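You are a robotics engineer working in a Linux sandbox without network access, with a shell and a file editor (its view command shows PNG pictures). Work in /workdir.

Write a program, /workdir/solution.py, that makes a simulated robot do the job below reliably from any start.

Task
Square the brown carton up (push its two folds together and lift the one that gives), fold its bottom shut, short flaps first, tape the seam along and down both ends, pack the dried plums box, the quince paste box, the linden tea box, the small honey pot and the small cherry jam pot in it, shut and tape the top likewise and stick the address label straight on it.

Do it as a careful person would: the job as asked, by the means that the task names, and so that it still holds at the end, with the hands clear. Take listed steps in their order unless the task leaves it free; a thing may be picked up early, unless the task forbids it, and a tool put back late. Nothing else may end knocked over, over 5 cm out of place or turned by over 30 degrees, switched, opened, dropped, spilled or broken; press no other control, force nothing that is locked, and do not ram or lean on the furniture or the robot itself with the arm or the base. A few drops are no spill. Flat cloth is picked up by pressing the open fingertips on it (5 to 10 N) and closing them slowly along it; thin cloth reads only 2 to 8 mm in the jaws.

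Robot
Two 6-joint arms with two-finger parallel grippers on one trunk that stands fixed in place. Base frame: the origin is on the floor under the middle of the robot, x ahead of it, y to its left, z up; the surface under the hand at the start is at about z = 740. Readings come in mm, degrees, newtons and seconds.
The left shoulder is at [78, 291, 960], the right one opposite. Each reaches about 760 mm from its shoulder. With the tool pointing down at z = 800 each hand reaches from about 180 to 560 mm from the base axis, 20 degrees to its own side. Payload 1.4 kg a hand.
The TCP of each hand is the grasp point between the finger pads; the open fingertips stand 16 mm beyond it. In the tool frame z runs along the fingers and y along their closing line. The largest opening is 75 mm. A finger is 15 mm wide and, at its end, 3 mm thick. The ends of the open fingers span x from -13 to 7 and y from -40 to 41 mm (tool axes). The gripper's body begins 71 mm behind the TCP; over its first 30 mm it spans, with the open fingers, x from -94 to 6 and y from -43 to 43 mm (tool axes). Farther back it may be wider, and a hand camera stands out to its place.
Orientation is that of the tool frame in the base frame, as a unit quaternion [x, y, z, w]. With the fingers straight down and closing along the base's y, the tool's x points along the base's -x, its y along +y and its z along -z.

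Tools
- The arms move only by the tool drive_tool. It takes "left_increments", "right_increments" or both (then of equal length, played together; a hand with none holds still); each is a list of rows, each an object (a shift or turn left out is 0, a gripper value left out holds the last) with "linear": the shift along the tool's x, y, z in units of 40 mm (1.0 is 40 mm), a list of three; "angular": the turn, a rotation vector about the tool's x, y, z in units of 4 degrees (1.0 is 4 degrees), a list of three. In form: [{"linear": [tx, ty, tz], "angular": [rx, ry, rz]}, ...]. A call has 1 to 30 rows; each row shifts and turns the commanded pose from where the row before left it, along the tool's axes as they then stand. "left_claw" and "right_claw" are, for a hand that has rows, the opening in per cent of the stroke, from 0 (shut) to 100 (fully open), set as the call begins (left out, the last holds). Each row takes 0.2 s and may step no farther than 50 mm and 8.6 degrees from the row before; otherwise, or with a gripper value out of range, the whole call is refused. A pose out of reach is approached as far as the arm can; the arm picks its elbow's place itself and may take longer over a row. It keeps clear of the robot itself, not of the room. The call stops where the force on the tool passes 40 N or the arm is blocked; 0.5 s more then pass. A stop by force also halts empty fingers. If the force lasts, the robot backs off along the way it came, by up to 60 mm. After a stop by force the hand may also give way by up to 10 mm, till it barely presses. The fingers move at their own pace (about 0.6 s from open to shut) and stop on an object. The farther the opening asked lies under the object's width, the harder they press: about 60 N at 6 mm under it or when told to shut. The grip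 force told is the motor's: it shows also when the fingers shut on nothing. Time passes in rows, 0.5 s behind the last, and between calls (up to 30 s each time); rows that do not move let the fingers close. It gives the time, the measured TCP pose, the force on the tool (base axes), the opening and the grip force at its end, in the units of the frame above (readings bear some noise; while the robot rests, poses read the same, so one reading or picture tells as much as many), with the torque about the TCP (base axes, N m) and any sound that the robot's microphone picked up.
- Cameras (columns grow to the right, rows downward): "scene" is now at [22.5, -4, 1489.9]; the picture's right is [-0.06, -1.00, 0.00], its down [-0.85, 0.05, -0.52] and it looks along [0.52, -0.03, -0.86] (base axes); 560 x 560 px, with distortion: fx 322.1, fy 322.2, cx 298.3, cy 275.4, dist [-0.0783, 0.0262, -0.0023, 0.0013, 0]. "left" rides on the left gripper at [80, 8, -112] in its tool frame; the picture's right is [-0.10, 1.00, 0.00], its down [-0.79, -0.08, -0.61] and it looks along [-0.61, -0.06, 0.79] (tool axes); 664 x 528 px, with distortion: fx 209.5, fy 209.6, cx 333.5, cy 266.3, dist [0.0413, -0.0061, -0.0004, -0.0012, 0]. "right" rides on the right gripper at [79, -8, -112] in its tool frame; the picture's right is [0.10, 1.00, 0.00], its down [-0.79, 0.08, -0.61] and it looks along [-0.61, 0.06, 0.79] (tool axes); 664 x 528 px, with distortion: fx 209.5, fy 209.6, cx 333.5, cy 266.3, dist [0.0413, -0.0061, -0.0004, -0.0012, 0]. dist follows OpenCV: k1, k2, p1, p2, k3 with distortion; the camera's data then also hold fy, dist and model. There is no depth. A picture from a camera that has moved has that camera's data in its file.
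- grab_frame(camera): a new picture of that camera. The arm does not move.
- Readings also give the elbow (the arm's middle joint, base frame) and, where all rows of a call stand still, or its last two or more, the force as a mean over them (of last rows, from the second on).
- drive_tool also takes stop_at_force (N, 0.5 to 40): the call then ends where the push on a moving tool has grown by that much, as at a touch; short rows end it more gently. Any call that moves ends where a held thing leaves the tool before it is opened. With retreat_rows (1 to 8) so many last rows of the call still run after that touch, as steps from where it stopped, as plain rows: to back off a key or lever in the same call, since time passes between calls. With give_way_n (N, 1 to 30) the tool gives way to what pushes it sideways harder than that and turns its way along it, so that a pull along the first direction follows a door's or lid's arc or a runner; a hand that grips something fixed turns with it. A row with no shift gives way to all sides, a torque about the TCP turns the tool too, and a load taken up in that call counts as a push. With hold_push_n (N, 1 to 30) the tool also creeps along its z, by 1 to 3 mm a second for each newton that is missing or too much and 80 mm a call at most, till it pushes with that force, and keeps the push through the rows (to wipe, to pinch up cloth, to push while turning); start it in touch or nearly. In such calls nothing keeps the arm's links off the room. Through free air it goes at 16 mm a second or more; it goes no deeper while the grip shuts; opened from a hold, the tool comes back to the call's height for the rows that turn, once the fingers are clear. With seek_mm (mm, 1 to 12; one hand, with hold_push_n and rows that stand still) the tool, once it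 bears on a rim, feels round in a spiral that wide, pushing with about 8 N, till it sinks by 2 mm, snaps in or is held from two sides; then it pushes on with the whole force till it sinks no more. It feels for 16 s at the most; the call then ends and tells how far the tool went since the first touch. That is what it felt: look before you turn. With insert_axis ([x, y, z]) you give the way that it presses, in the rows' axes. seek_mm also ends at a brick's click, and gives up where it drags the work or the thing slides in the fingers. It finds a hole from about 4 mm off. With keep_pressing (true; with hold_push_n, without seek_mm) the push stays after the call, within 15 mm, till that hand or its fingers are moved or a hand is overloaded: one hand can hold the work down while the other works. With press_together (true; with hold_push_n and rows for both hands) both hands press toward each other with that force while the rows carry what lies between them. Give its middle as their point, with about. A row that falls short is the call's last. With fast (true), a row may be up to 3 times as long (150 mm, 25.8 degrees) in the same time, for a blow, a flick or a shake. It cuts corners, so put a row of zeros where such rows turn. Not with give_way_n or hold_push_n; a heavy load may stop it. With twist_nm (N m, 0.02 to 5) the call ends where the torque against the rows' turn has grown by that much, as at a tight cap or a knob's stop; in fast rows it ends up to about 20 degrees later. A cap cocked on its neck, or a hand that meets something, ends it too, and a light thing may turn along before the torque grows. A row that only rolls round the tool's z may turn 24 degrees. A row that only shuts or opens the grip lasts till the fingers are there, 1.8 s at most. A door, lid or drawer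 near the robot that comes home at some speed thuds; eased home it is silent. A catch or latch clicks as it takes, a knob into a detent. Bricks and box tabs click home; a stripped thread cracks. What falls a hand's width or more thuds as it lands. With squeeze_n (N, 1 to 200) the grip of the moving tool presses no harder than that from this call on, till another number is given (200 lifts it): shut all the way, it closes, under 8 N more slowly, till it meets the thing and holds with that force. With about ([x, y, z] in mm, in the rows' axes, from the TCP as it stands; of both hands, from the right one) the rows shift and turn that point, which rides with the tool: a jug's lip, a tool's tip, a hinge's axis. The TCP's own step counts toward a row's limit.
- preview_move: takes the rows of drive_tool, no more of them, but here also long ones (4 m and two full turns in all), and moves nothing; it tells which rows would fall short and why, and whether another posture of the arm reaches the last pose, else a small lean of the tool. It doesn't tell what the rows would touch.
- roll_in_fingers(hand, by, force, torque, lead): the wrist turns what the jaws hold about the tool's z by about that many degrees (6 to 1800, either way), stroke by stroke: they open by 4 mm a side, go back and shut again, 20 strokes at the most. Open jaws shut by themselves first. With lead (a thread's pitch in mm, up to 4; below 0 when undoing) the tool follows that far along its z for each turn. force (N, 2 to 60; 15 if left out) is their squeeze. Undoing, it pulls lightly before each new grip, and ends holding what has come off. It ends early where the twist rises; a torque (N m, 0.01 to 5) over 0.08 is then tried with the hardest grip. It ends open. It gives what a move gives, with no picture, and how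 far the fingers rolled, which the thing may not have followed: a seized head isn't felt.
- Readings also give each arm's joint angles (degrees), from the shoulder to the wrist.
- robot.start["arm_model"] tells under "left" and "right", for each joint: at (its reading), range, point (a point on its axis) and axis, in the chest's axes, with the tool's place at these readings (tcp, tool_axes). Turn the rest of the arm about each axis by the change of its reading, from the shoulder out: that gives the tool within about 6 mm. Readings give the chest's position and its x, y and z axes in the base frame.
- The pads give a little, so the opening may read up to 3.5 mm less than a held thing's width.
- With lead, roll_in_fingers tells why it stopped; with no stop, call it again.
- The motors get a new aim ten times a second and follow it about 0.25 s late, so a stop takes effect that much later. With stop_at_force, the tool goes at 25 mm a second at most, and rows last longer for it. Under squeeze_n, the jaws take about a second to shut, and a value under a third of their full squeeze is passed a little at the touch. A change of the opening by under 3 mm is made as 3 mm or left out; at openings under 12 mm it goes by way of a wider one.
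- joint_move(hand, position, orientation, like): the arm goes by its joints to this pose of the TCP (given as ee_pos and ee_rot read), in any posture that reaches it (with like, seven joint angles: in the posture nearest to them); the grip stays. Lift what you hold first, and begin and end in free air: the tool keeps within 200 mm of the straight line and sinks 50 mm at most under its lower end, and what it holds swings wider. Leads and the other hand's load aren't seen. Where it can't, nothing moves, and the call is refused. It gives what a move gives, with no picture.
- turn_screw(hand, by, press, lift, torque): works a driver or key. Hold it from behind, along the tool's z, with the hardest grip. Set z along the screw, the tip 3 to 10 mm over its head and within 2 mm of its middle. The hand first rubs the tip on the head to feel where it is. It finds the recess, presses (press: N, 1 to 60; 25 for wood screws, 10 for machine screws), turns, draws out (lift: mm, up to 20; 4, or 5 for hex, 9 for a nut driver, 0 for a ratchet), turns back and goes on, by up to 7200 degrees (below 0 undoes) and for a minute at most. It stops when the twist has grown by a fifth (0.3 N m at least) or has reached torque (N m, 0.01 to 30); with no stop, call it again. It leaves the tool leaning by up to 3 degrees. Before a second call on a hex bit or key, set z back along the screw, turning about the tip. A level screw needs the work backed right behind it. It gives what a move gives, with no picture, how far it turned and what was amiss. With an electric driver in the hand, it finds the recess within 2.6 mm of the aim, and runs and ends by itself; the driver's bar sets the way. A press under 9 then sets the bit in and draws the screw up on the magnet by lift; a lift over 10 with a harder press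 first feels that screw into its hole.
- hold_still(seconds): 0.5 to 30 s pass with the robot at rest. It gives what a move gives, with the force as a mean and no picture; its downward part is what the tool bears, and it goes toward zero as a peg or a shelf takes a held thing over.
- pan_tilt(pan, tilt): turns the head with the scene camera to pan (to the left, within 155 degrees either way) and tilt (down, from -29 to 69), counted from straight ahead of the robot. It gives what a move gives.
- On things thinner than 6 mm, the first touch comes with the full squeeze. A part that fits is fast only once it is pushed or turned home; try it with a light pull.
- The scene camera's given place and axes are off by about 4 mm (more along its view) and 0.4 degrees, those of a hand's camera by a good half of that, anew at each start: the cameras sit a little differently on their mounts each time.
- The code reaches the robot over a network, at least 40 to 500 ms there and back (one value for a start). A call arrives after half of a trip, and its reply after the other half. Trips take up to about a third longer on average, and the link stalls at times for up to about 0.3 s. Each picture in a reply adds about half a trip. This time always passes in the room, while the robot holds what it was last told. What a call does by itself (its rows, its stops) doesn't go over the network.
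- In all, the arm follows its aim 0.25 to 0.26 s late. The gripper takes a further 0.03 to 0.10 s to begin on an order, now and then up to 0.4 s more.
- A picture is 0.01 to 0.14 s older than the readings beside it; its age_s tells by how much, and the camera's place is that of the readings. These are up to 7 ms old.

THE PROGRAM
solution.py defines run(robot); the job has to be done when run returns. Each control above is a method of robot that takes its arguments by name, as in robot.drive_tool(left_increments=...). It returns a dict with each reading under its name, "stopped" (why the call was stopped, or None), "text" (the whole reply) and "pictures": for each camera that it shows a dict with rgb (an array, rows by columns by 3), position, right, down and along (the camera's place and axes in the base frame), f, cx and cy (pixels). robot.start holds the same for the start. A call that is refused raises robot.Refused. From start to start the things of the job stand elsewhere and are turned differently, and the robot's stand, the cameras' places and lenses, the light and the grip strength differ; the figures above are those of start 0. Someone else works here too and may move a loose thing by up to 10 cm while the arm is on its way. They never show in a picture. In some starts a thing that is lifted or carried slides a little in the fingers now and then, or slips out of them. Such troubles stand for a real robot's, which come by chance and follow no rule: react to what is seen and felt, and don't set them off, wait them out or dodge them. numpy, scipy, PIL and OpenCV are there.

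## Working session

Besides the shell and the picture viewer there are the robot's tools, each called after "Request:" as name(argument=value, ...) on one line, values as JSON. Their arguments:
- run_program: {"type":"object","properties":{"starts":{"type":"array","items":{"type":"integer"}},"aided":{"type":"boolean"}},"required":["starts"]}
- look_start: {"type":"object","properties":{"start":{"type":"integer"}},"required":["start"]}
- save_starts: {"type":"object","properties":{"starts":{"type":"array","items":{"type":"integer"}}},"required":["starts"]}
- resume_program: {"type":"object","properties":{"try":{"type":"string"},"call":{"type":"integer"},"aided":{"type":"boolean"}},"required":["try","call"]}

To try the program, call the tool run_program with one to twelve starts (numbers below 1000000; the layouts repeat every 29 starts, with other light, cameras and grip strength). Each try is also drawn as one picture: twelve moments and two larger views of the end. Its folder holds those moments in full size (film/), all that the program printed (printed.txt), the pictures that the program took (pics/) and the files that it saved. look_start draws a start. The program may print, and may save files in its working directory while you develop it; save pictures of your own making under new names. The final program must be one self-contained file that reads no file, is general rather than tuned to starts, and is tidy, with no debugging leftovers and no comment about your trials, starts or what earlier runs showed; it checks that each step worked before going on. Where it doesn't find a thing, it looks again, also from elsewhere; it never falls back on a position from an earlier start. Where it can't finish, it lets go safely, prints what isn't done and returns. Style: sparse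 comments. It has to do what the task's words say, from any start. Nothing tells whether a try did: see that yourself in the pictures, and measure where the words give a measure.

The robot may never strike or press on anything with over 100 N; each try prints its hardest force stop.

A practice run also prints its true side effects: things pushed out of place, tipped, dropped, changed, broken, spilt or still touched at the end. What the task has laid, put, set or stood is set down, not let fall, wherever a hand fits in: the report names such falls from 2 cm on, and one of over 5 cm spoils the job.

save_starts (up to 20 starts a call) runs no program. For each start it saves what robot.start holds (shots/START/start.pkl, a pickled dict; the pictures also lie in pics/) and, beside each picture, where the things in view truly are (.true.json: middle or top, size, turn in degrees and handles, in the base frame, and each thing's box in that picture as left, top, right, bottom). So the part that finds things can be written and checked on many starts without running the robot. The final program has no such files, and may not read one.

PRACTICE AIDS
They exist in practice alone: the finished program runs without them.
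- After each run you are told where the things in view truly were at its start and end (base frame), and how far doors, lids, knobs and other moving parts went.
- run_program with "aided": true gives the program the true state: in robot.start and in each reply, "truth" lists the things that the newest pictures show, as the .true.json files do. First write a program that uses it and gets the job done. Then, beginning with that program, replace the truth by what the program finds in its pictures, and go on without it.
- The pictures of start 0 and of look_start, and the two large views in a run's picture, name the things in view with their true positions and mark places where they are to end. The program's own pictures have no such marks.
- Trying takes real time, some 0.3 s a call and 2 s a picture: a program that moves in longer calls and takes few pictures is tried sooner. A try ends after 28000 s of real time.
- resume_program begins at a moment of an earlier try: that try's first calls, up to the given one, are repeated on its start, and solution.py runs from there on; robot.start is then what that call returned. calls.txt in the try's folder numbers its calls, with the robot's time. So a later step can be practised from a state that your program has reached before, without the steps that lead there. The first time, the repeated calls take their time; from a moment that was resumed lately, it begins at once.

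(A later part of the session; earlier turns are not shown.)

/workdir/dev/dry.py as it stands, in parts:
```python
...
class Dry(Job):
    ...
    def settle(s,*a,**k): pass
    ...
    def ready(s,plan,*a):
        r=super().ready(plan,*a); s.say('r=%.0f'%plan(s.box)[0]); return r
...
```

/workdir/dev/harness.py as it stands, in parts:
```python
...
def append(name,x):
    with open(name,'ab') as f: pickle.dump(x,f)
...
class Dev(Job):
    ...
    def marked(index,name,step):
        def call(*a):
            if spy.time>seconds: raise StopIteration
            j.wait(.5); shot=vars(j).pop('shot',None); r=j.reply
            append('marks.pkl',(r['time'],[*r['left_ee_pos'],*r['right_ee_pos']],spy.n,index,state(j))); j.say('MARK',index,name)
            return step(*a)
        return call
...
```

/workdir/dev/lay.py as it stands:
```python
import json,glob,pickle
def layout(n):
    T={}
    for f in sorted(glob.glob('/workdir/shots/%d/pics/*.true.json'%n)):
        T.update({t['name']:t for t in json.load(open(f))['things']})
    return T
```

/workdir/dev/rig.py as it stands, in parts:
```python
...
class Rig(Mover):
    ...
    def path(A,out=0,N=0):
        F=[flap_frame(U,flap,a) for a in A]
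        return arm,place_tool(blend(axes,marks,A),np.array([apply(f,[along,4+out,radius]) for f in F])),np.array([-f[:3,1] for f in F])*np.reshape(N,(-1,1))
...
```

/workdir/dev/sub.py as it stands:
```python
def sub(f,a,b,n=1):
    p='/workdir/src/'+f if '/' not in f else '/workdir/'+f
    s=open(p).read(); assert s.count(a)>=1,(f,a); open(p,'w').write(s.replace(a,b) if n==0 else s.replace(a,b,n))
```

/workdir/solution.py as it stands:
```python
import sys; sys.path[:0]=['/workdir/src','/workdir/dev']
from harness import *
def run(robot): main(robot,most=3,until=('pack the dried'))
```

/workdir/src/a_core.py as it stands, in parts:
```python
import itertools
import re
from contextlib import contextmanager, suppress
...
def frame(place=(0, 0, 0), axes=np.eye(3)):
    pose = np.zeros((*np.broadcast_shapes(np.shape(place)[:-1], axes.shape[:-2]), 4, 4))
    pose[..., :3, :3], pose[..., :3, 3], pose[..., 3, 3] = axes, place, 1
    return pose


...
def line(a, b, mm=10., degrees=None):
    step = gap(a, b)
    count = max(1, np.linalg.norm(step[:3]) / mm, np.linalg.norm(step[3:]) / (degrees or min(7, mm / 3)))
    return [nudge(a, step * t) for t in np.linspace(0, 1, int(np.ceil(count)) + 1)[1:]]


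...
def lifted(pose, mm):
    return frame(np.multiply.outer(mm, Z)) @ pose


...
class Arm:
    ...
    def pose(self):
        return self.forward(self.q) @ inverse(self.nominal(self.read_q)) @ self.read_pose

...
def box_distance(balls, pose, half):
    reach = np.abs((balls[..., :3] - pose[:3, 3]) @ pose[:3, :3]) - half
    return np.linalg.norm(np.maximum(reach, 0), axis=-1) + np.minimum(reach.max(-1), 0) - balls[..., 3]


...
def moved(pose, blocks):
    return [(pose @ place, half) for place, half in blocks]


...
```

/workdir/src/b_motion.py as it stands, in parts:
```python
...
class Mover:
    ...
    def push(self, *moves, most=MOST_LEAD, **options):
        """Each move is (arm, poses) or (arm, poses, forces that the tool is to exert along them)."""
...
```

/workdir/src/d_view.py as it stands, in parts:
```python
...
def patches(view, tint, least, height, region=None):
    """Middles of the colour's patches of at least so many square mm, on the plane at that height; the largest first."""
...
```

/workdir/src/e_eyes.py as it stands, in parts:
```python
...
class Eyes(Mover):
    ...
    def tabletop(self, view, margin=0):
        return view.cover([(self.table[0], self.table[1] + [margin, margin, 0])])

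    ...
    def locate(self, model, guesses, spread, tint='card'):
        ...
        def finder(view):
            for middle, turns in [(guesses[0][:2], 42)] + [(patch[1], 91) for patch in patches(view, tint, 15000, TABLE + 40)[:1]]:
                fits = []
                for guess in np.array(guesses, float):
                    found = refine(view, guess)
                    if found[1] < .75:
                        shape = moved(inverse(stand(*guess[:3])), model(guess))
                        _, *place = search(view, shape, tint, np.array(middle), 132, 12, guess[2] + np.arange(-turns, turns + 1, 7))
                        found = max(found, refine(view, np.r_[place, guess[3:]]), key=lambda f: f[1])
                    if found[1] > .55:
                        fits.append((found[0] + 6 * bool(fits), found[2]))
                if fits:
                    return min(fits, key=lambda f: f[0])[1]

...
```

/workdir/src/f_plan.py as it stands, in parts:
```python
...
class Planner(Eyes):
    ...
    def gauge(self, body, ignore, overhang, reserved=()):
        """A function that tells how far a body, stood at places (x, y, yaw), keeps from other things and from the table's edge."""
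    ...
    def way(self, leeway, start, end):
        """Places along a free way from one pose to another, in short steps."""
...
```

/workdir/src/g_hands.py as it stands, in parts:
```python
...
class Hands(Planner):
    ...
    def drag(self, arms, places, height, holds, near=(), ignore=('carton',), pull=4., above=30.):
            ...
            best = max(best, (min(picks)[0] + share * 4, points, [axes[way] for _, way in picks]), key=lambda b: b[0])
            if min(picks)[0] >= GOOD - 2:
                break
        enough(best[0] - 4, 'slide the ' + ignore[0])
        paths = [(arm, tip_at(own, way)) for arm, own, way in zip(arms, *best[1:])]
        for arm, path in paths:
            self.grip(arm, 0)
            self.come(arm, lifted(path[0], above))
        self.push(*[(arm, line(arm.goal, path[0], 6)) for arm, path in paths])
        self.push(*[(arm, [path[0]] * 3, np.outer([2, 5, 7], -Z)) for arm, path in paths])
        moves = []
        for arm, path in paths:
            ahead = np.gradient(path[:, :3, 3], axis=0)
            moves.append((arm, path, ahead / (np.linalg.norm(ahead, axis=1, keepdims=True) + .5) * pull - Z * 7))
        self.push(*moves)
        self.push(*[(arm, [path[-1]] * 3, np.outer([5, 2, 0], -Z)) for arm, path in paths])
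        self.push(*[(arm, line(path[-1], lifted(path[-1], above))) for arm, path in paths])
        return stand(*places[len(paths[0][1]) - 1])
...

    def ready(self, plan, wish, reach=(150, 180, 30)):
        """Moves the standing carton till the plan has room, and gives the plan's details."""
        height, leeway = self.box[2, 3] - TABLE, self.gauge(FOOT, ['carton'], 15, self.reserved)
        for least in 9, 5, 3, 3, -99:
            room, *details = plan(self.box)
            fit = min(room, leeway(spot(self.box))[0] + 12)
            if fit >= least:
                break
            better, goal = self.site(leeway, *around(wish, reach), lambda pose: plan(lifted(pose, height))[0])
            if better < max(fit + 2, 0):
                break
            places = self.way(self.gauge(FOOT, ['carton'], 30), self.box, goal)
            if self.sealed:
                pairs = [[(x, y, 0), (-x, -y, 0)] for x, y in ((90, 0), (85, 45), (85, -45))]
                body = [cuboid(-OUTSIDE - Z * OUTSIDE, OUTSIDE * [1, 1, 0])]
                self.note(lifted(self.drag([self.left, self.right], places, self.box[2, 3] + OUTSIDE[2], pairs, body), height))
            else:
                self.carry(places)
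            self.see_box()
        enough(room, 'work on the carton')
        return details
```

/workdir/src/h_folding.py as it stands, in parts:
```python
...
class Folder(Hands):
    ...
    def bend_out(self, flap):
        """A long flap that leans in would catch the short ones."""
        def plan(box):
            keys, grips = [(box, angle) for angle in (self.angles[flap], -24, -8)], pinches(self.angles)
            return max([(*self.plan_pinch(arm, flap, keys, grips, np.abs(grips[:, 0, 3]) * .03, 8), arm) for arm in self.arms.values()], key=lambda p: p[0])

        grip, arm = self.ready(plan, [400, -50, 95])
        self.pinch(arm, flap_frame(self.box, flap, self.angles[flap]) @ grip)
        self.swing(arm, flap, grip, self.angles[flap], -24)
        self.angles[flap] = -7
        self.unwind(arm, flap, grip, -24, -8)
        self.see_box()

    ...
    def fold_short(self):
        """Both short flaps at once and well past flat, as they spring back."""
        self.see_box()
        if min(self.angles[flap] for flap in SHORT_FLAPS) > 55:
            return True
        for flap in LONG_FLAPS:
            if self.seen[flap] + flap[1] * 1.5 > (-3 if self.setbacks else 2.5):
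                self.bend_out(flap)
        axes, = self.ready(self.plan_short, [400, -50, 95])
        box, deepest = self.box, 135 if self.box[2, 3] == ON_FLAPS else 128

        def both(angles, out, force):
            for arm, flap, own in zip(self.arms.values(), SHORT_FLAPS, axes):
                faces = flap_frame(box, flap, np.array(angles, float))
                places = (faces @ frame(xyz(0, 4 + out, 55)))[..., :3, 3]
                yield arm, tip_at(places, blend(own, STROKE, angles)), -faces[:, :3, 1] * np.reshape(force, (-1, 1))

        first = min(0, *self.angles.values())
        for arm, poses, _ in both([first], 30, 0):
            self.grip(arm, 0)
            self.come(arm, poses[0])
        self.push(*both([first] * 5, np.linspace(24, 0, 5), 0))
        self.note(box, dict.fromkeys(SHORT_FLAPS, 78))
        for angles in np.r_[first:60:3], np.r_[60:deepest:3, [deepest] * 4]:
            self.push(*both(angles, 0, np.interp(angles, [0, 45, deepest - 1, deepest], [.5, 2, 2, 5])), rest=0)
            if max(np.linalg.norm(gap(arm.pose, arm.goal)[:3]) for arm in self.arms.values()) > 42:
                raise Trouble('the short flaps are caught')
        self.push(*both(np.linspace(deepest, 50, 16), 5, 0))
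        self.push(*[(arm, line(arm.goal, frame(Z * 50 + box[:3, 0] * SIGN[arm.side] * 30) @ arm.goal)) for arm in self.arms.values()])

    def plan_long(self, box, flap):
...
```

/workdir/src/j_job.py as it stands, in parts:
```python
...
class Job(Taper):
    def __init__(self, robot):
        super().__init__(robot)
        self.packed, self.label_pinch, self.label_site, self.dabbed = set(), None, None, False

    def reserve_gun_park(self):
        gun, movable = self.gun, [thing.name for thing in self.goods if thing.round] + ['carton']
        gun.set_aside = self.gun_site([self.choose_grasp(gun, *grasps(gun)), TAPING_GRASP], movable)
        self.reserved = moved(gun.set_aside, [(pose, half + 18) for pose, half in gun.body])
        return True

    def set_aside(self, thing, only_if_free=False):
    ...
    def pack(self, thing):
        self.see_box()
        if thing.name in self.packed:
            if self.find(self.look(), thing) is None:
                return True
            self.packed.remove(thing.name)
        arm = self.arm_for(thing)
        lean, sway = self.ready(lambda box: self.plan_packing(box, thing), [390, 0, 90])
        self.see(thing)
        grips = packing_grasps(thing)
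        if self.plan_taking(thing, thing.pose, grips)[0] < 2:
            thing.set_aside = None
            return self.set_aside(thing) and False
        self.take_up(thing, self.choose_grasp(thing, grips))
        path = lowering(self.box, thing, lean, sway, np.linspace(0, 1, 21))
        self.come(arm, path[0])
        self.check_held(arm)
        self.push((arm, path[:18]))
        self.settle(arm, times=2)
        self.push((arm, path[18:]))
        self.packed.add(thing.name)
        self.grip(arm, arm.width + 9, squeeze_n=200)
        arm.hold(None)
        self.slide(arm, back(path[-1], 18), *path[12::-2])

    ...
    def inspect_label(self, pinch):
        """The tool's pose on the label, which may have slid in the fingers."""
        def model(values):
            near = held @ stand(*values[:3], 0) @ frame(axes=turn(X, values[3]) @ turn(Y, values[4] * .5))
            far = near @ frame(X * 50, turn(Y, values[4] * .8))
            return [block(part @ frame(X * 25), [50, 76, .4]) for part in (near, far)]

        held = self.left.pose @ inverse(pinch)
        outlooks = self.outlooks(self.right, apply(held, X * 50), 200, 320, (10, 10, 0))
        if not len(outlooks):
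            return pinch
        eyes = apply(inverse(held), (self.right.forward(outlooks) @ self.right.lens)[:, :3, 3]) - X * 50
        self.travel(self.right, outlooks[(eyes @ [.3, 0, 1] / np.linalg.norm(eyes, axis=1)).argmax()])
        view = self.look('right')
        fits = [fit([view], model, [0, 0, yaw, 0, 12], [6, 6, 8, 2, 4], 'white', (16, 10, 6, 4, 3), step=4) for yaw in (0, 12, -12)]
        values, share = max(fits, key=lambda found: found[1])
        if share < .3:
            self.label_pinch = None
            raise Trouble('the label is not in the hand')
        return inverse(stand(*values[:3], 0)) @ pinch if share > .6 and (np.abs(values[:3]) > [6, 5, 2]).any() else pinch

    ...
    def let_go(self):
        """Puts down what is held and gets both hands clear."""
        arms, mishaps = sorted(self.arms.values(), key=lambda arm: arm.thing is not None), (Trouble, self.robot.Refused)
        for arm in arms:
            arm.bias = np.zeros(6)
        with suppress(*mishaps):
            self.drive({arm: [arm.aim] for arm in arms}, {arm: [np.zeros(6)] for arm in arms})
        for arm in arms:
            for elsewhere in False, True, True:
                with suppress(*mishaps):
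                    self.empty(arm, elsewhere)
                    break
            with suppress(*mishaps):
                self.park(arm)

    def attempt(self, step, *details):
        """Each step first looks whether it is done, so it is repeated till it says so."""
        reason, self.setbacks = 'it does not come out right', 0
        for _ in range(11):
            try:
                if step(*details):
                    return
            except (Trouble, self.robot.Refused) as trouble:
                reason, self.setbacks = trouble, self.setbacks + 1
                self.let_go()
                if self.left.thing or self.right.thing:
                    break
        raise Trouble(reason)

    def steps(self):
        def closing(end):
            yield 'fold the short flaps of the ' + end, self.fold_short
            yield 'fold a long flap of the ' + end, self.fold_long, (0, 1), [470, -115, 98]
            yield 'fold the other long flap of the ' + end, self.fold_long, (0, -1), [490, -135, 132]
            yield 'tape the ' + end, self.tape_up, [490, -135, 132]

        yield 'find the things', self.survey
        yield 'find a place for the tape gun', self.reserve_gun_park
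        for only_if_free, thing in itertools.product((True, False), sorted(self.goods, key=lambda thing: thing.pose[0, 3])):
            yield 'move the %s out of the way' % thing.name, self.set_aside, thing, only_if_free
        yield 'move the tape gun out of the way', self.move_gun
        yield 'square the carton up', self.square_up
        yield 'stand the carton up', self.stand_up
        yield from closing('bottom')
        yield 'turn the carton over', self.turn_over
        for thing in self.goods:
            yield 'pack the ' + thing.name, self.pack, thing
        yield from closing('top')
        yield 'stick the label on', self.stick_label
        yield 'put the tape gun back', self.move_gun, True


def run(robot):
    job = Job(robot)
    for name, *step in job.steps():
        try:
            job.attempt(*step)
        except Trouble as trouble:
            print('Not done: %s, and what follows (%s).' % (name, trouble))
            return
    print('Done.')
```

```bash
cd /workdir; cat dev/harness.py; cat dev/build.py; cat dev/sub.py; sed -n 1,200p dev/dry.py | head -120
```

```text
"""sim harness: solution.py = `from harness import *` + `def run(robot): main(robot, until=...)`.
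log.txt (log), marks.pkl (checkpoints: resume at the call named by 'MARK'), cases.pkl (perception cases), world.pkl"""
import warnings; warnings.simplefilter("ignore")
import sys,pickle,glob,traceback,time,os,copy; sys.path[:0]=['/workdir/src','/workdir/dev']
from spy import *
from j_job import *
from old import truth_box
from ds import thing_truth,thing_err
np.set_printoptions(precision=1,suppress=True,linewidth=190)
def append(name,x):
    with open(name,'ab') as f: pickle.dump(x,f)
def items(name):
    with open(name,'rb') as f:
        while True:
            try: yield pickle.load(f)
            except EOFError: return
def describe(R): z=R[:3,2]; return '(lean %.0f to %.0f, x to %.0f/%.0f)'%(np.degrees(np.arccos(-z[2])),heading(z),heading(R[:3,0]),np.degrees(np.arcsin(R[2,0])))
def where(): return '<'.join('%s:%d'%(f.name,f.lineno) for f in traceback.extract_stack()[::-1] if '/src/' in f.filename and 'motion' not in f.filename)[:110]
def state(j): return pickle.dumps({k:v for k,v in vars(j).items() if k not in('robot','reply','scene','shots','now')})
TRACE=[]
class Dev(Job):
    shots=None; now={}
    def say(s,*a): log('%5d %5.0f'%(s.robot.n,s.robot.time),*a)
    def look(s,c='scene'):
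        n=s.robot.n; v=super().look(c)
        if s.robot.n>n:
            g=s.robot.last; s.now={t['name']:t for t in g.get('truth') or []}
            s.shot=(c,pack_picture(g['pictures'][c]),{h:(a.read_q,a.read_pose,a.width) for h,a in s.arms.items()},s.now,s.robot.n)
        if s.shots is not None: s.shots.append(s.shot)
        return v
    def case(s,kind,call,*args):
        if s.shots is not None: return call()
        shot=vars(s).pop('shot',None); before=state(s); s.shot=shot; s.shots=[]
        try: return call()
        finally: append('cases.pkl',(kind,args,before,s.shots)); s.shots=None
    def true_box(s,tag='',camera=None):
        if camera: s.look(camera)
        fl=' '.join('%s%s=%.0f'%(n.split()[2][0],n.split()[3][0],t['now']) for n,t in sorted(s.now.items()) if n.endswith(('flap','wall')) and 'now' in t)
        if s.box is not None and s.now.get('brown carton inside'):
            t=s.now['brown carton inside']; return s.say('   truth',tag,t['top'][:2],'%.0f'%(t['yaw']%180),fl)
        try: B,a,U,an=truth_box(s.now)
        except Exception: return s.say('   truth',tag,fl)
        if U is None: s.say('   truth',tag,'tube %.0f'%a,B[:3,3],'x',B[:3,0]*100,'z',B[:3,2]*100)
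        else: s.say('   truth',tag,spot(U),'z %.1f skew %.0f'%(U[2,3],a-90),[an.get(f) for f in FLAPS])
    def see_box(s):
        want=spot(s.box),[round(s.angles[f]) for f in FLAPS]
        s.case('box',super().see_box); s.say('  box',spot(s.box),[round(s.angles[f]) for f in FLAPS],'expected',*want); s.true_box()
    def see_tube(s):
        want=spot(s.base); s.case('tube',super().see_tube); s.say('  tube',spot(s.base),'%.0f'%s.opening,'expected',want)
        w=s.now.get('brown carton')
        if w: s.say('   truth base',w['centre'],'%.1f'%wrap(w['yaw']+90,180),[t['now'] for n,t in s.now.items() if n.endswith('wall')])
    def see(s,*things):
        s.case('see',lambda:Job.see(s,*things),[t.name for t in things])
        for t in things: s.say('  see',t.name,spot(t.pose),'err',thing_err(s.now,t))
    def confirm(s,arm,t):
        before=spot(t.pose); s.case('confirm',lambda:Job.confirm(s,arm,t),arm.side,t.name); s.say('  confirm',t.name,'moved',spot(t.pose)-before,'err',thing_err(s.now,t))
    def grip(s,arm,mm,**k):
        w=super().grip(arm,mm,**k)
        if mm==0 and w>.05: s.say('  grip',arm.side,w)
        return w
    verbose=False
    def drive(s,paths,leads=None,**k):
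        try: return super().drive(paths,leads,**k)
        finally:
            w=where()
            for a in paths:
                e=gap(a.goal,a.pose); drift=np.linalg.norm(gap(a.sent,a.read_pose)[:3])
                if s.verbose in(True,'snap') or np.linalg.norm(e[:3])>14 and k.get('rest')!=0: s.say('     ',a.side[0],w[:48],a.pose[:3,3].round(),'err',e.round(),'lag %.0f'%drift)
            if s.verbose=='snap' and 'settle' not in [f.name for f in traceback.extract_stack()] and k.get('rest')!=0: s.snap()
    def snap(s,*cams):
        for c in cams or ['scene']: g=s.robot.grab_frame(camera=c); s.now={t['name']:t for t in g.get('truth') or []}
        s.true_box('snap')
    def put_down(s,arm,pose): s.say('  put',arm.thing.name,spot(pose)); super().put_down(arm,pose)
    def carry(s,p): s.say('  carry',p[0],p[-1]); super().carry(p)
    def drag(s,h,p,*a,**k): r=super().drag(h,p,*a,**k); s.say('  drag',p[0],spot(r)); return r
    def inspect_gun(s):
        try: s.case('gun',super().inspect_gun)
        finally: s.say('  gun in hand',gap(np.eye(4),TAPING_GRASP@inverse(s.right.grasp)),'roller',apply(TAPING_GRASP@inverse(s.right.grasp),ROLLER)-ROLLER)
    def inspect_label(s,p):
        import j_job; F=j_job.fit; out=[]
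        def spy(*a,**k): out.append(F(*a,**k)); return out[-1]
        j_job.fit=spy
        try: return s.case('label',lambda:Job.inspect_label(s,p),p)
        finally: j_job.fit=F; t=s.now.get('address label'); s.say('  label in hand',*max(out,key=lambda f:f[1],default=()),'truth',t and (t['centre'],t['yaw']),'held',spot(s.left.pose@inverse(p)))
    def find_label(s):
        t=s.now.get('address label'); s.say('  label truth in box',t and (apply(inverse(s.box),t['centre']),wrap(t['yaw']+90-spot(s.box)[2],180),t.get('tilt')),'planned',s.label_site[:2,3]); r=s.case('stuck',super().find_label); s.say('  label seen',spot(inverse(s.box)@r)); return r
    def felt(s,box,*a): r=super().felt(box,*a); s.say('  felt',apply(inverse(box),r[:3,3])); return r
    trace=None
    def take(s,r):
        n=len(s.sounds); super().take(r)
        TRACE.append((s.robot.n,r['time'],where(),{h:(a.aim,a.lead,a.q,a.width,a.pose[:3,3],a.goal[:3,3],r[h+'_ft_force']) for h,a in s.arms.items()}))
        if s.trace is not None: s.trace.append('(%.0f,%.0f,%.0f)'%tuple(s.roller(s.box))+''.join(x[0].upper() for x in s.sounds[n:]))
        return r
    def roll(s,box,d,*a,**k):
        s.trace=[]
        try: super().roll(box,d,*a,**k)
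        finally: s.say('    ',*s.trace); s.trace=None
    def tape_cover(s): 
        r=super().tape_cover(); v=s.look(); y=np.arange(-60,61,2); c=v.at(v.colour,apply(s.box,grid([-100,0,100],y,OUTSIDE[2])))@[1,-1,0]; w=np.clip(c-np.median(c[:,np.r_[:8,-8:0]])-.15,0,.2)
        if r: s.say('  cover %.2f'%r,'offset',w@y/w.sum(1))
        return r
    def lay_out(s): t=super().lay_out(); s.say('  squaring room, tilt',*s.plan_squaring(s.base)); return t
    def resume(s,plan,reason,r): s.say('  resume',reason[:50],where()); return super().resume(plan,reason,r)
    def bend_out(s,f): s.say('  bend out',f,round(s.seen[f],1)); super().bend_out(f)
    def lay_tape(s,*a): r=super().lay_tape(*a); s.say('  tape',a[0],r,len(s.sounds),'snap' in s.sounds); return r
    def ready(s,plan,*a):
        r=super().ready(plan,*a); s.say('  ready room %.0f'%plan(s.box)[0]); return r
    def let_go(s):
        e=sys.exc_info()
        if e[1]: s.say('TROUBLE',repr(e[1])[:200],'<'.join('%s:%d'%(f.name,f.lineno) for f in traceback.extract_tb(e[2])[::-1] if '/src/' in f.filename)); s.troubles+=1
        s.snap('left','right','scene')
        if s.troubles>s.most: raise StopIteration
        super().let_go()
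    def survey(s):
        r=s.case('survey',super().survey); s.say('offsets',s.left.offset,s.right.offset)
        st=copy.deepcopy({k:v for k,v in s.robot.start.items() if k!='truth'})
        for c in st['pictures'].values(): c.pop('rgb')
        pickle.dump((st,s.table,s.leaflet,s.base@inverse(LOWER_WALL),{t.name:t.pose for t in(s.gun,s.label,*s.goods)}),open('world.pkl','wb')); return r
def resumed(robot):
    r=robot.start; RUN=os.getcwd().split('_')[-1]+'/' if 'start' in os.getcwd() else ''
    for f in sorted(glob.glob('/workdir/runs/*/marks.pkl'))[::-1]:
        for t,pos,n,index,blob in items(f):
            if abs(t-r['time'])<.26 and np.allclose(pos,[*r['left_ee_pos'],*r['right_ee_pos']],atol=4) and (not RUN or RUN in f): log('resumed',f,n,t-r['time'],np.subtract(pos,[*r['left_ee_pos'],*r['right_ee_pos']])); return n,index+5*(index>6 and f<'/workdir/runs/095'),pickle.loads(blob)
    raise RuntimeError('no mark %s %s %s'%(r['time'],r['left_ee_pos'],os.getcwd()))
def main(robot,until=None,most=3,cls=None,seconds=5000,after=None,verbose=False):
    t0=time.time(); spy=Spy(robot); cls=cls or Dev; first=0
    if robot.start['time']>0:
        spy.n,first,saved=resumed(robot); spy.start=pickle.load(open('/workdir/shots/12/start.pkl','rb')); j=cls(spy)
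        for t,new in zip([saved['gun'],saved['label'],*saved['goods']],all_things()):
            vars(t).update({k:v for k,v in vars(new).items() if k not in vars(t) or k in('marks','body','second','tint','sign','close')})
        for h in SIDES: vars(saved['arms'][h]).update({k:v for k,v in vars(j.arms[h]).items() if k not in vars(saved['arms'][h])})
        vars(j).update(saved); j.take(robot.start)
        if saved.get('gun_home') is not None and not j.gun.origins: j.gun.origins=[saved['gun_home']]
    else: j=cls(spy)
    j.troubles,j.most,j.verbose=0,most,verbose; name=''
    def marked(index,name,step):
        def call(*a):
            if spy.time>seconds: raise StopIteration
            j.wait(.5); shot=vars(j).pop('shot',None); r=j.reply
            append('marks.pkl',(r['time'],[*r['left_ee_pos'],*r['right_ee_pos']],spy.n,index,state(j))); j.say('MARK',index,name)
            return step(*a)
        return call
    gone=[t for t in j.goods if t.pose is None and first]
    for t in gone: t.pose=np.eye(4)
    try:
        for index,(name,step,*details) in enumerate(j.steps()):
            if index<first: continue
            while gone: gone.pop().pose=None
            if until and name.startswith(until): break
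            j.attempt(marked(index,name,step),*details)
        else: name='ALL DONE'
        if after: after(j)
    except StopIteration: name='GAVE UP at '+name
    except Trouble as e: name='FAILED %s: %s'%(name,e)
    except Exception: log(traceback.format_exc()); name='CRASH in '+name
    pickle.dump(TRACE,open('trace.pkl','wb')); j.say('END',name); print('%s; troubles %d; sim %.0f s, real %.0f s'%(name,j.troubles,spy.time,time.time()-t0))
"""src/*.py -> one file (default solution.py)"""
import sys,glob,re
parts=[re.sub(r'\Afrom [a-z]_\w+ import \*\n+','',open(f).read()).rstrip() for f in sorted(glob.glob('/workdir/src/[a-z]_*.py'))]
open(sys.argv[1] if len(sys.argv)>1 else '/workdir/solution.py','w').write('\n\n\n'.join(parts)+'\n')
def sub(f,a,b,n=1):
    p='/workdir/src/'+f if '/' not in f else '/workdir/'+f
    s=open(p).read(); assert s.count(a)>=1,(f,a); open(p,'w').write(s.replace(a,b) if n==0 else s.replace(a,b,n))
"""offline run of the whole job with perfect perception: python3 dev/dry.py LAYOUT... [-v] [-s FIRSTSTEP]"""
import sys,os,pickle,glob,time,traceback,copy; sys.path[:0]=['/workdir/src','/workdir/dev']
from j_job import *
from lay import layout
np.set_printoptions(precision=0,suppress=True,linewidth=200)
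V='-v' in sys.argv; UNTIL=sys.argv[sys.argv.index('-u')+1] if '-u' in sys.argv else None
class Mock:
    class Refused(Exception): pass
    def __init__(s,st): s.start=st; s.r=dict(st,stopped=None,text=''); s.rows=0; s.calls=0
    def drive_tool(s,**k): s.rows+=len(k.get('left_increments') or k['right_increments'])+4; s.calls+=1; return s.r
    def hold_still(s,**k): return s.r
    preview_move=joint_move=pan_tilt=hold_still
class Dry(Job):
    notes=None
    def say(s,*a): s.notes.append(' '.join(str(x) for x in a))
    def take(s,r):
        for a in s.arms.values(): a.read_q=a.aim-a.slack(a.aim); a.read_pose=a.nominal(a.read_q)
        return r
    def settle(s,*a,**k): pass
    def look(s,c='scene'): return None
    def find(s,v,t): return None
    def see(s,*t): s.park()
    def confirm(s,*a): pass
    def see_tube(s): s.park(); s.blocks['carton']=tube(s.base,s.opening)
    def see_box(s): s.park(); s.seen=dict(s.angles); s.note(s.box)
    def check_held(s,a,last=None): a.width=a.thing.size[1]
    def felt(s,box,*a): return box
    def inspect_gun(s): pass
    def tape_cover(s): return float(s.taped)
    def crease(s):
        n=s.robot.calls; super().crease()
        if n==s.robot.calls: s.say('! no crease')
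    def inspect_label(s,p): return p
    def find_label(s): s.say('label',s.label_site[:2,3]); return s.box@s.label_site
    def roll(s,*a,**k): super().roll(*a,**k); s.sounds.append('rip')
    def grip(s,a,mm,**k): a.width=2.6 if mm==0 and a.width in(PINCH_WIDTH,74) else mm; s.robot.rows+=8; return 2.6 if mm==0 else mm
    def survey(s): s.park(); return True
    def drive(s,paths,leads=None,**k):
        n=max(map(len,paths.values())); Q={a:np.array(padded(paths.get(a,[a.aim]),n)) for a in s.arms.values()}
        o=['%s self %.0f'%(a.side,d) for a in paths for d in[s.self_room(a,Q[a]+np.array(padded((leads or {}).get(a,[a.lead]),n))).min()] if d<-1]
        d=ball_distance(*[a.balls(q) for a,q in Q.items()]).min(); o+=['arms %.0f'%d]*int(d<22)
        for a in paths:
            b=a.balls(Q[a])
            o+=['%s %s %.0f'%(a.side,nm,d) for nm,bl in s.blocks.items() if bl and nm not in('carton','table') and nm not in s.skip for d in [min(box_distance(b,*x).min() for x in bl)] if d<1]
        if o: s.say('!',[f.name for f in traceback.extract_stack() if 'src' in f.filename and 'motion' not in f.filename][-1],*o)
        return super().drive(paths,leads,**k)
    skip=()
    def reach(s,arm,pose,o,mm=55,thing=None):
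        s.skip=(thing.name,) if thing else ()
        return super().reach(arm,pose,o,mm,thing)
    def put_down(s,arm,pose):
        s.skip=(arm.thing.name,); s.say('put',spot(pose)); super().put_down(arm,pose)
    def carry(s,p): s.say('carry',p[-1]); super().carry(p)
    def drag(s,h,p,*a,**k): s.skip=k.get('ignore',()); r=super().drag(h,p,*a,**k); s.say('drag',spot(r)); return r
    def ready(s,plan,*a):
        r=super().ready(plan,*a); s.say('r=%.0f'%plan(s.box)[0]); return r
    def let_go(s):
        e=sys.exc_info(); s.say('TROUBLE',e[1],[(f.name,f.lineno) for f in traceback.extract_tb(e[2])[1:]]); raise StopIteration
def world(n):
    """start, table, leaflet, flat, poses"""
    f='/workdir/dev/worlds/%d.pkl'%n
    return pickle.load(open(f,'rb'))
def make(n,seed=0):
    st,table,leaflet,flat,poses=world(n%29); j=Dry(Mock(st)); j.notes=[]; rng=np.random.default_rng(n)
    for a in j.arms.values(): a.offset=np.array([0,-.3,1.3,-1.1,.5,5.]) if n<29 else rng.normal(size=6)*[.3,.5,.7,2.5,1,3]; a.reset()
    if n>=29:
        S=stand(*rng.uniform(-1,1,3)*[20,20,1],0); table=(S@table[0],table[1]); leaflet=S@leaflet; flat=S@flat; poses={k:S@v for k,v in poses.items()}
    j.table,j.leaflet=table,leaflet; j.blocks['table']=[block(table[0]@frame(-Z*50),[*table[1][:2]*2,100])]
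    j.blocks['leaflet']=moved(leaflet,[(LEAFLET[0][0]@frame([30,0,0]),LEAFLET[0][1]+[30,0,0])]); j.base=flat@LOWER_WALL; j.blocks['carton']=tube(j.base,2)
    for t in(j.gun,j.label,*j.goods): j.place(t,poses[t.name])
    return j
def go(n,until=None):
    import faulthandler; faulthandler.dump_traceback_later(900,exit=True); j=make(n); t00=time.time(); out=[]
    for name,*step in j.steps():
        if until and name.startswith(until): return j
        if UNTIL and name.startswith(UNTIL): break
        j.notes=[]; t=time.time(); r=j.robot.rows; ok=True
        try: j.attempt(*step)
        except StopIteration: ok=False
        except Trouble as e: j.say('FAILED',e); ok=False
        bad=any(x[0] in'!TF' or (x[:2]=='r=' and float(x[2:])<5) for x in j.notes)
        if V or bad: out.append('  %-40s %4.0fs cpu %4.0fs  %s'%(name,(j.robot.rows-r)*.2,time.time()-t,'; '.join(dict.fromkeys(j.notes))))
        if not ok: break
    if True: print('%d (%d): %s sim %.0fs cpu %.0fs calls %d'%(n,n%29,'ok' if ok else 'FAIL',j.robot.rows*.2,time.time()-t00,j.robot.calls),*out,sep='\n',flush=True); return j
if __name__=='__main__':
    L=[int(a) for a in sys.argv[1:] if a.isdigit()] or sorted(int(os.path.basename(f)[:-4]) for f in glob.glob('/workdir/dev/worlds/*.pkl'))
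    if len(L)==1: go(L[0])
    else:
        from multiprocessing import Pool
        def one(n): go(n)
        with Pool(2) as p: p.map(one,L,1)
```

```bash
cd /workdir; cp -r src old/src_106; cat dev/spy.py; grep -n "def truth_box" -A22 dev/old.py | head -40; grep -n "def thing_truth" -A14 dev/ds.py; python3 - <<'E'
import sys; sys.path[:0]=['dev']
from sub import sub
sub('h_folding.py',"if self.seen[flap] + flap[1] * 1.5 > (-3 if self.setbacks else 2.5):","if self.seen[flap] > (-3 if self.setbacks else 4.5 - 2.5 * flap[1]):")
sub('h_folding.py',"grip, arm = self.ready(plan, [400, -50, 95])","grip, arm = self.ready(plan, [400, -50, 95], wanted=3)")
sub('h_folding.py','''"""A long flap that leans in would catch the short ones."""''','''"""A flap that leans in would catch the others, or what is packed."""''')
sub('h_folding.py',"""        self.push(*[(arm, line(arm.goal, frame(Z * 50 + box[:3, 0] * SIGN[arm.side] * 30) @ arm.goal)) for arm in self.arms.values()])
""","""        with suppress(Trouble):
            self.push(*[(arm, line(arm.goal, frame(Z * 50 + box[:3, 0] * SIGN[arm.side] * 30) @ arm.goal)) for arm in self.arms.values()])
""")
sub('g_hands.py',"def ready(self, plan, wish, reach=(150, 180, 30)):","def ready(self, plan, wish, reach=(150, 180, 30), wanted=9):")
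sub('g_hands.py',"""        height, leeway = self.box[2, 3] - TABLE, self.gauge(FOOT, ['carton'], 15, self.reserved)
        for least in 9, 5, 3, 3, -99:
""","""        height, overhang = self.box[2, 3] - TABLE, (4, 10) if self.box[2, 3] == ON_FLAPS else (15, 30)      # at rest and on its way
        leeway = self.gauge(FOOT, ['carton'], overhang[0], self.reserved)
        for least in np.minimum([9, 5, 3, 3, -99], wanted):
""")
sub('g_hands.py',"places = self.way(self.gauge(FOOT, ['carton'], 30), self.box, goal)","places = self.way(self.gauge(FOOT, ['carton'], overhang[1]), self.box, goal)")
sub('e_eyes.py',"patches(view, tint, 15000, TABLE + 40)[:1]]","patches(view, tint, 15000, TABLE + 40, self.tabletop(view, 100))[:1]]")
sub('e_eyes.py',"if found[1] > .55:\n                        fits","if found[1] > .55 and box_distance(np.r_[found[2][:2], TABLE, 0], *self.table) < 20:\n                        fits")
sub('j_job.py',"""            self.packed.remove(thing.name)
""","""            self.packed.remove(thing.name)
        for flap in FLAPS if self.setbacks else ():
            if self.angles[flap] > 7:
                self.bend_out(flap)
""")
sub('g_hands.py',"""        self.push(*[(arm, line(arm.goal, path[0], 6)) for arm, path in paths])
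""","""        self.push(*[(arm, line(arm.goal, lifted(path[0], above / 3), 6)) for arm, path in paths])
        for arm in arms:
            self.settle(arm, times=2)
        self.push(*[(arm, line(arm.goal, path[0], 3)) for arm, path in paths])
""")
sub('j_job.py',"> [6, 5, 2]).any()","> [16, 8, 4.5]).any()")
sub('dev/harness.py',"""    def ready(s,plan,*a):
        r=super().ready(plan,*a)""","""    def ready(s,plan,*a,**k):
        r=super().ready(plan,*a,**k)""")
sub('dev/dry.py',"""    def ready(s,plan,*a):
        r=super().ready(plan,*a)""","""    def ready(s,plan,*a,**k):
        r=super().ready(plan,*a,**k)""")
E
export OMP_NUM_THREADS=1 OPENBLAS_NUM_THREADS=1; timeout 500 python3 dev/dry.py 5 8 16 34 37 45 63 66 74 13 4 3 -u "pack the dried"
```

```text
"""dev harness: logging, truth, shots, checkpoints and resume"""
import sys,pickle,glob,traceback,time,os; sys.path[:0]=['/workdir/src','/workdir/dev']
import numpy as np,cv2
np.set_printoptions(precision=1,suppress=True,linewidth=190)
LOG=None
def log(*a):
    global LOG
    LOG=LOG or open('log.txt','w'); print(*a,file=LOG,flush=True)
class Spy:
    def __init__(s,robot): s.real=robot; s.start=robot.start; s.Refused=robot.Refused; s.n=0; s.truth={}; s.last=robot.start; s.time=robot.start['time']; s.see(robot.start)
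    def see(s,r): s.truth.update({t['name']:t for t in r.get('truth') or []})
    def __getattr__(s,name):
        def call(**k):
            r=getattr(s.real,name)(**k); s.n+=1; s.last=r; s.time=r.get('time',s.time)
            if name not in('preview_move','grab_frame'):
                extra=[l for l in r['text'].split('\n') if l and not l.startswith(('left_','right_','time','chest','head','left joints','right joints','stops so far'))]
                extra=[l for l in extra if 'rip' not in l or 'snap' in l]
                if extra: log('   TEXT',s.n,*[e[:150] for e in extra])
            return r
        return call
def pack_picture(p): return dict(p,rgb=cv2.imencode('.png',np.asarray(p['rgb']))[1])
def unpack_picture(p): return dict(p,rgb=cv2.imdecode(p['rgb'],1))
3:def truth_box(T,a0=90):
4-    a=next((t['now'] for n,t in T.items() if n.endswith(('left wall','right wall'))),None) or next((180-t['now'] for n,t in T.items() if n.endswith('back wall')),a0)
5-    c,n=np.cos(np.radians(a)),np.sin(np.radians(a)); k=153.
6-    mid={'front':np.array([0,k/2]),'back':np.array([k*c,k/2-k*n]),'left':np.array([-111.5+k*c/2,k/2-k*n/2]),'right':np.array([111.5+k*c/2,k/2-k*n/2])}
7-    P,Q=[],[]; fl={}
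8-    for nm,t in T.items():
9-        w=nm.split()
10-        if nm=='brown carton': P.append([0,k/2,0]); Q.append(t['centre'])
11-        elif nm=='brown carton inside': P.append([0,0,-44.5]); Q.append(t['top'])
12-        elif nm.endswith('wall'): P.append([*mid[w[2]],0]); Q.append(t['centre'])
13-        elif nm.endswith('flap'): P.append([*mid[w[2]],(51 if w[2] in('front','back') else 47)*(1 if w[3]=='top' else -1)]); Q.append(t['pivot']); fl[w[2][0]+w[3][0]]=t['now']
14-    P,Q=np.array(P),np.array(Q); R=Rotation.align_vectors(Q-Q.mean(0),P-P.mean(0))[0].as_matrix()
15-    B=frame(Q.mean(0)-R@P.mean(0),R); U=an=None
16-    if abs(B[2,2])>.99:
17-        x=B[:3,0]*np.sign(B[1,0]); U=frame(apply(B,[k*c/2,0,0]),turn(Z,heading(x))); e='t' if B[2,2]>0 else 'b'; an={}
18-        for w,d in(('r',X),('l',-X),('f',Y),('b',-Y)):
19-            f=tuple(int(round(v)) for v in(U[:3,:3].T@B[:3,:3]@d)[:2]); an[f]=fl.get(w+e)
20-    return B,a,U,an
21-def shots(run):
22-    st=pickle.load(open('/workdir/shots/12/start.pkl','rb')); arms={h:Arm(st,h) for h in SIDES}
23-    for f in sorted(glob.glob('/workdir/runs/%03d_start12/shot*.pkl'%run)):
24-        c,p,T,H,truth=pickle.load(open(f,'rb'))
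25-        if c!='scene' or not truth: continue
53:def thing_truth(T,name):
54-    t=next((t for n,t in T.items() if n.endswith(name)),None)
55-    if t is None: return None
56-    p=stand(*t['centre'][:2],t['yaw'])
57-    return p@frame([-65.3,-16,0]) if 'gun' in name else p@frame(axes=turn(Z,90)) if 'label' in name else p
58-def thing_err(T,t):
59-    p=thing_truth(T,t.name)
60-    if p is None or t.pose is None: return None
61-    e=spot(t.pose)-spot(p); e[2]=0 if 'pot' in t.name else wrap(e[2],180 if 'box' in t.name else 360); return e
8 (8): ok sim 755s cpu 26s calls 233
5 (5): ok sim 762s cpu 29s calls 238
16 (16): ok sim 797s cpu 26s calls 246
34 (5): ok sim 784s cpu 32s calls 242
37 (8): ok sim 730s cpu 26s calls 223
45 (16): ok sim 818s cpu 28s calls 249
63 (5): ok sim 786s cpu 28s calls 241
66 (8): ok sim 758s cpu 27s calls 231
74 (16): ok sim 824s cpu 28s calls 253
4 (4): ok sim 690s cpu 28s calls 215
3 (3): ok sim 795s cpu 31s calls 242
13 (13): ok sim 697s cpu 88s calls 215
  tape the bottom                           220s cpu   67s  carry [ 415. -150.  120.]; r=6; ! lay_tape arms 21; ! lay_tape arms 22; put [ 215. -535.   10.]
```

```bash
cd /workdir; ls runs | grep -E "^10[0-9]" | python3 -c "
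import sys,collections
d=collections.defaultdict(list)
for l in sys.stdin:
    a,b=l.strip().split('_start'); d[a].append(int(b)%29) if b.isdigit() else None
print(dict(d))"; ls runs/105_start45 | head -20; head -5 runs/105_start45/calls.txt | cut -c1-250; python3 - <<'E'
import sys; sys.path[:0]=['dev']
from sub import sub
sub('j_job.py','''    def attempt(self, step, *details):''','''    def attempt(self, name, step, *details):''')
sub('j_job.py','''            except (Trouble, self.robot.Refused) as trouble:
                reason, self.setbacks = trouble, self.setbacks + 1
''','''            except (*self.mishaps, ValueError) as trouble:
                reason, self.setbacks = trouble, self.setbacks + 1
                print('%.0f s: starting over to %s (%s).' % (self.reply['time'], name, reason))
''')
sub('j_job.py','''        arms, mishaps = sorted(self.arms.values(), key=lambda arm: arm.thing is not None), (Trouble, self.robot.Refused)
''','''        arms = sorted(self.arms.values(), key=lambda arm: arm.thing is not None)
''')
sub('j_job.py','suppress(*mishaps)','suppress(*self.mishaps)',0)
sub('j_job.py','(*self.mishaps, ValueError)','self.mishaps')
sub('j_job.py','''        self.packed, self.label_pinch, self.label_site, self.dabbed = set(), None, None, False
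''','''        self.mishaps, self.nearest_first = (Trouble, robot.Refused, ValueError, cv2.error), self.goods
        self.packed, self.label_pinch, self.label_site, self.dabbed = set(), None, None, False
''')
sub('j_job.py','''        self.reserved = moved(gun.set_aside, [(pose, half + 18) for pose, half in gun.body])
''','''        self.reserved = moved(gun.set_aside, [(pose, half + 18) for pose, half in gun.body])
        self.nearest_first = sorted(self.goods, key=lambda thing: thing.pose[0, 3])
''')
sub('j_job.py',"itertools.product((True, False), sorted(self.goods, key=lambda thing: thing.pose[0, 3]))","itertools.product((True, False), self.nearest_first)")
sub('j_job.py','''    for name, *step in job.steps():
        try:
            job.attempt(*step)
        except Trouble as trouble:
            print('Not done: %s, and what follows (%s).' % (name, trouble))
            return
''','''    steps = job.steps()
    for name, *step in steps:
        try:
            job.attempt(name, *step)
        except Trouble as trouble:
            print('Not done: %s (%s).' % (name, trouble))
            for later in dict.fromkeys(step[0] for step in steps):
                print('Not done: %s.' % later)
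            return
''')
sub('a_core.py','import itertools\n','''"""Squares up a flat carton, folds and tapes its bottom, packs it, folds and tapes its top, and labels it.

Lengths are in mm, angles in degrees and forces in newtons; poses are 4 x 4 matrices in the base frame.
"""
import itertools
''')
sub('dev/harness.py','j.attempt(marked(index,name,step),*details)','j.attempt(name,marked(index,name,step),*details)')
sub('dev/dry.py','try: j.attempt(*step)','try: j.attempt(name,*step)')
E
export OMP_NUM_THREADS=1 OPENBLAS_NUM_THREADS=1; timeout 560 python3 dev/dry.py 0 1 2 6 7 9 10 11 12 14 15 17 18 19 20 21 22 23 24 25 26 27 28 -u "pack the dried"
```

```text
{'102': [11], '103': [21], '104': [6], '105': [2, 9, 16, 19, 21, 23, 3, 4, 6, 8, 13, 14], '106': [8]}
calls.txt
cases.pkl
film
film.png
log.txt
marks.pkl
pics
printed.txt
solution.py
trace.pkl
world.pkl
1 1.1 s hold_still
2 1.2 s preview_move
3 5.5 s drive_tool
4 6.3 s joint_move
5 6.4 s preview_move
1 (1): ok sim 697s cpu 20s calls 215
0 (0): ok sim 723s cpu 23s calls 225
2 (2): ok sim 782s cpu 23s calls 236
6 (6): ok sim 809s cpu 26s calls 254
7 (7): ok sim 739s cpu 21s calls 228
9 (9): ok sim 726s cpu 37s calls 222
10 (10): ok sim 728s cpu 33s calls 227
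11 (11): ok sim 725s cpu 31s calls 220
12 (12): ok sim 718s cpu 42s calls 220
14 (14): ok sim 758s cpu 24s calls 235
15 (15): ok sim 727s cpu 23s calls 225
17 (17): ok sim 744s cpu 27s calls 228
18 (18): ok sim 740s cpu 26s calls 226
19 (19): ok sim 755s cpu 32s calls 231
20 (20): ok sim 657s cpu 30s calls 202
21 (21): ok sim 719s cpu 29s calls 225
22 (22): ok sim 756s cpu 37s calls 234
23 (23): ok sim 795s cpu 32s calls 245
24 (24): ok sim 714s cpu 18s calls 224
25 (25): ok sim 721s cpu 27s calls 219
26 (26): ok sim 700s cpu 25s calls 216
27 (27): ok sim 730s cpu 24s calls 227
28 (28): ok sim 761s cpu 39s calls 231
```

```bash
cd /workdir; python3 dev/build.py; python3 -c "import solution; print('ok')"; python3 -m pyflakes solution.py 2>/dev/null | head; wc solution.py; cp -r src old/src_107
```

```text
ok
  2456  16506 133268 solution.py
```

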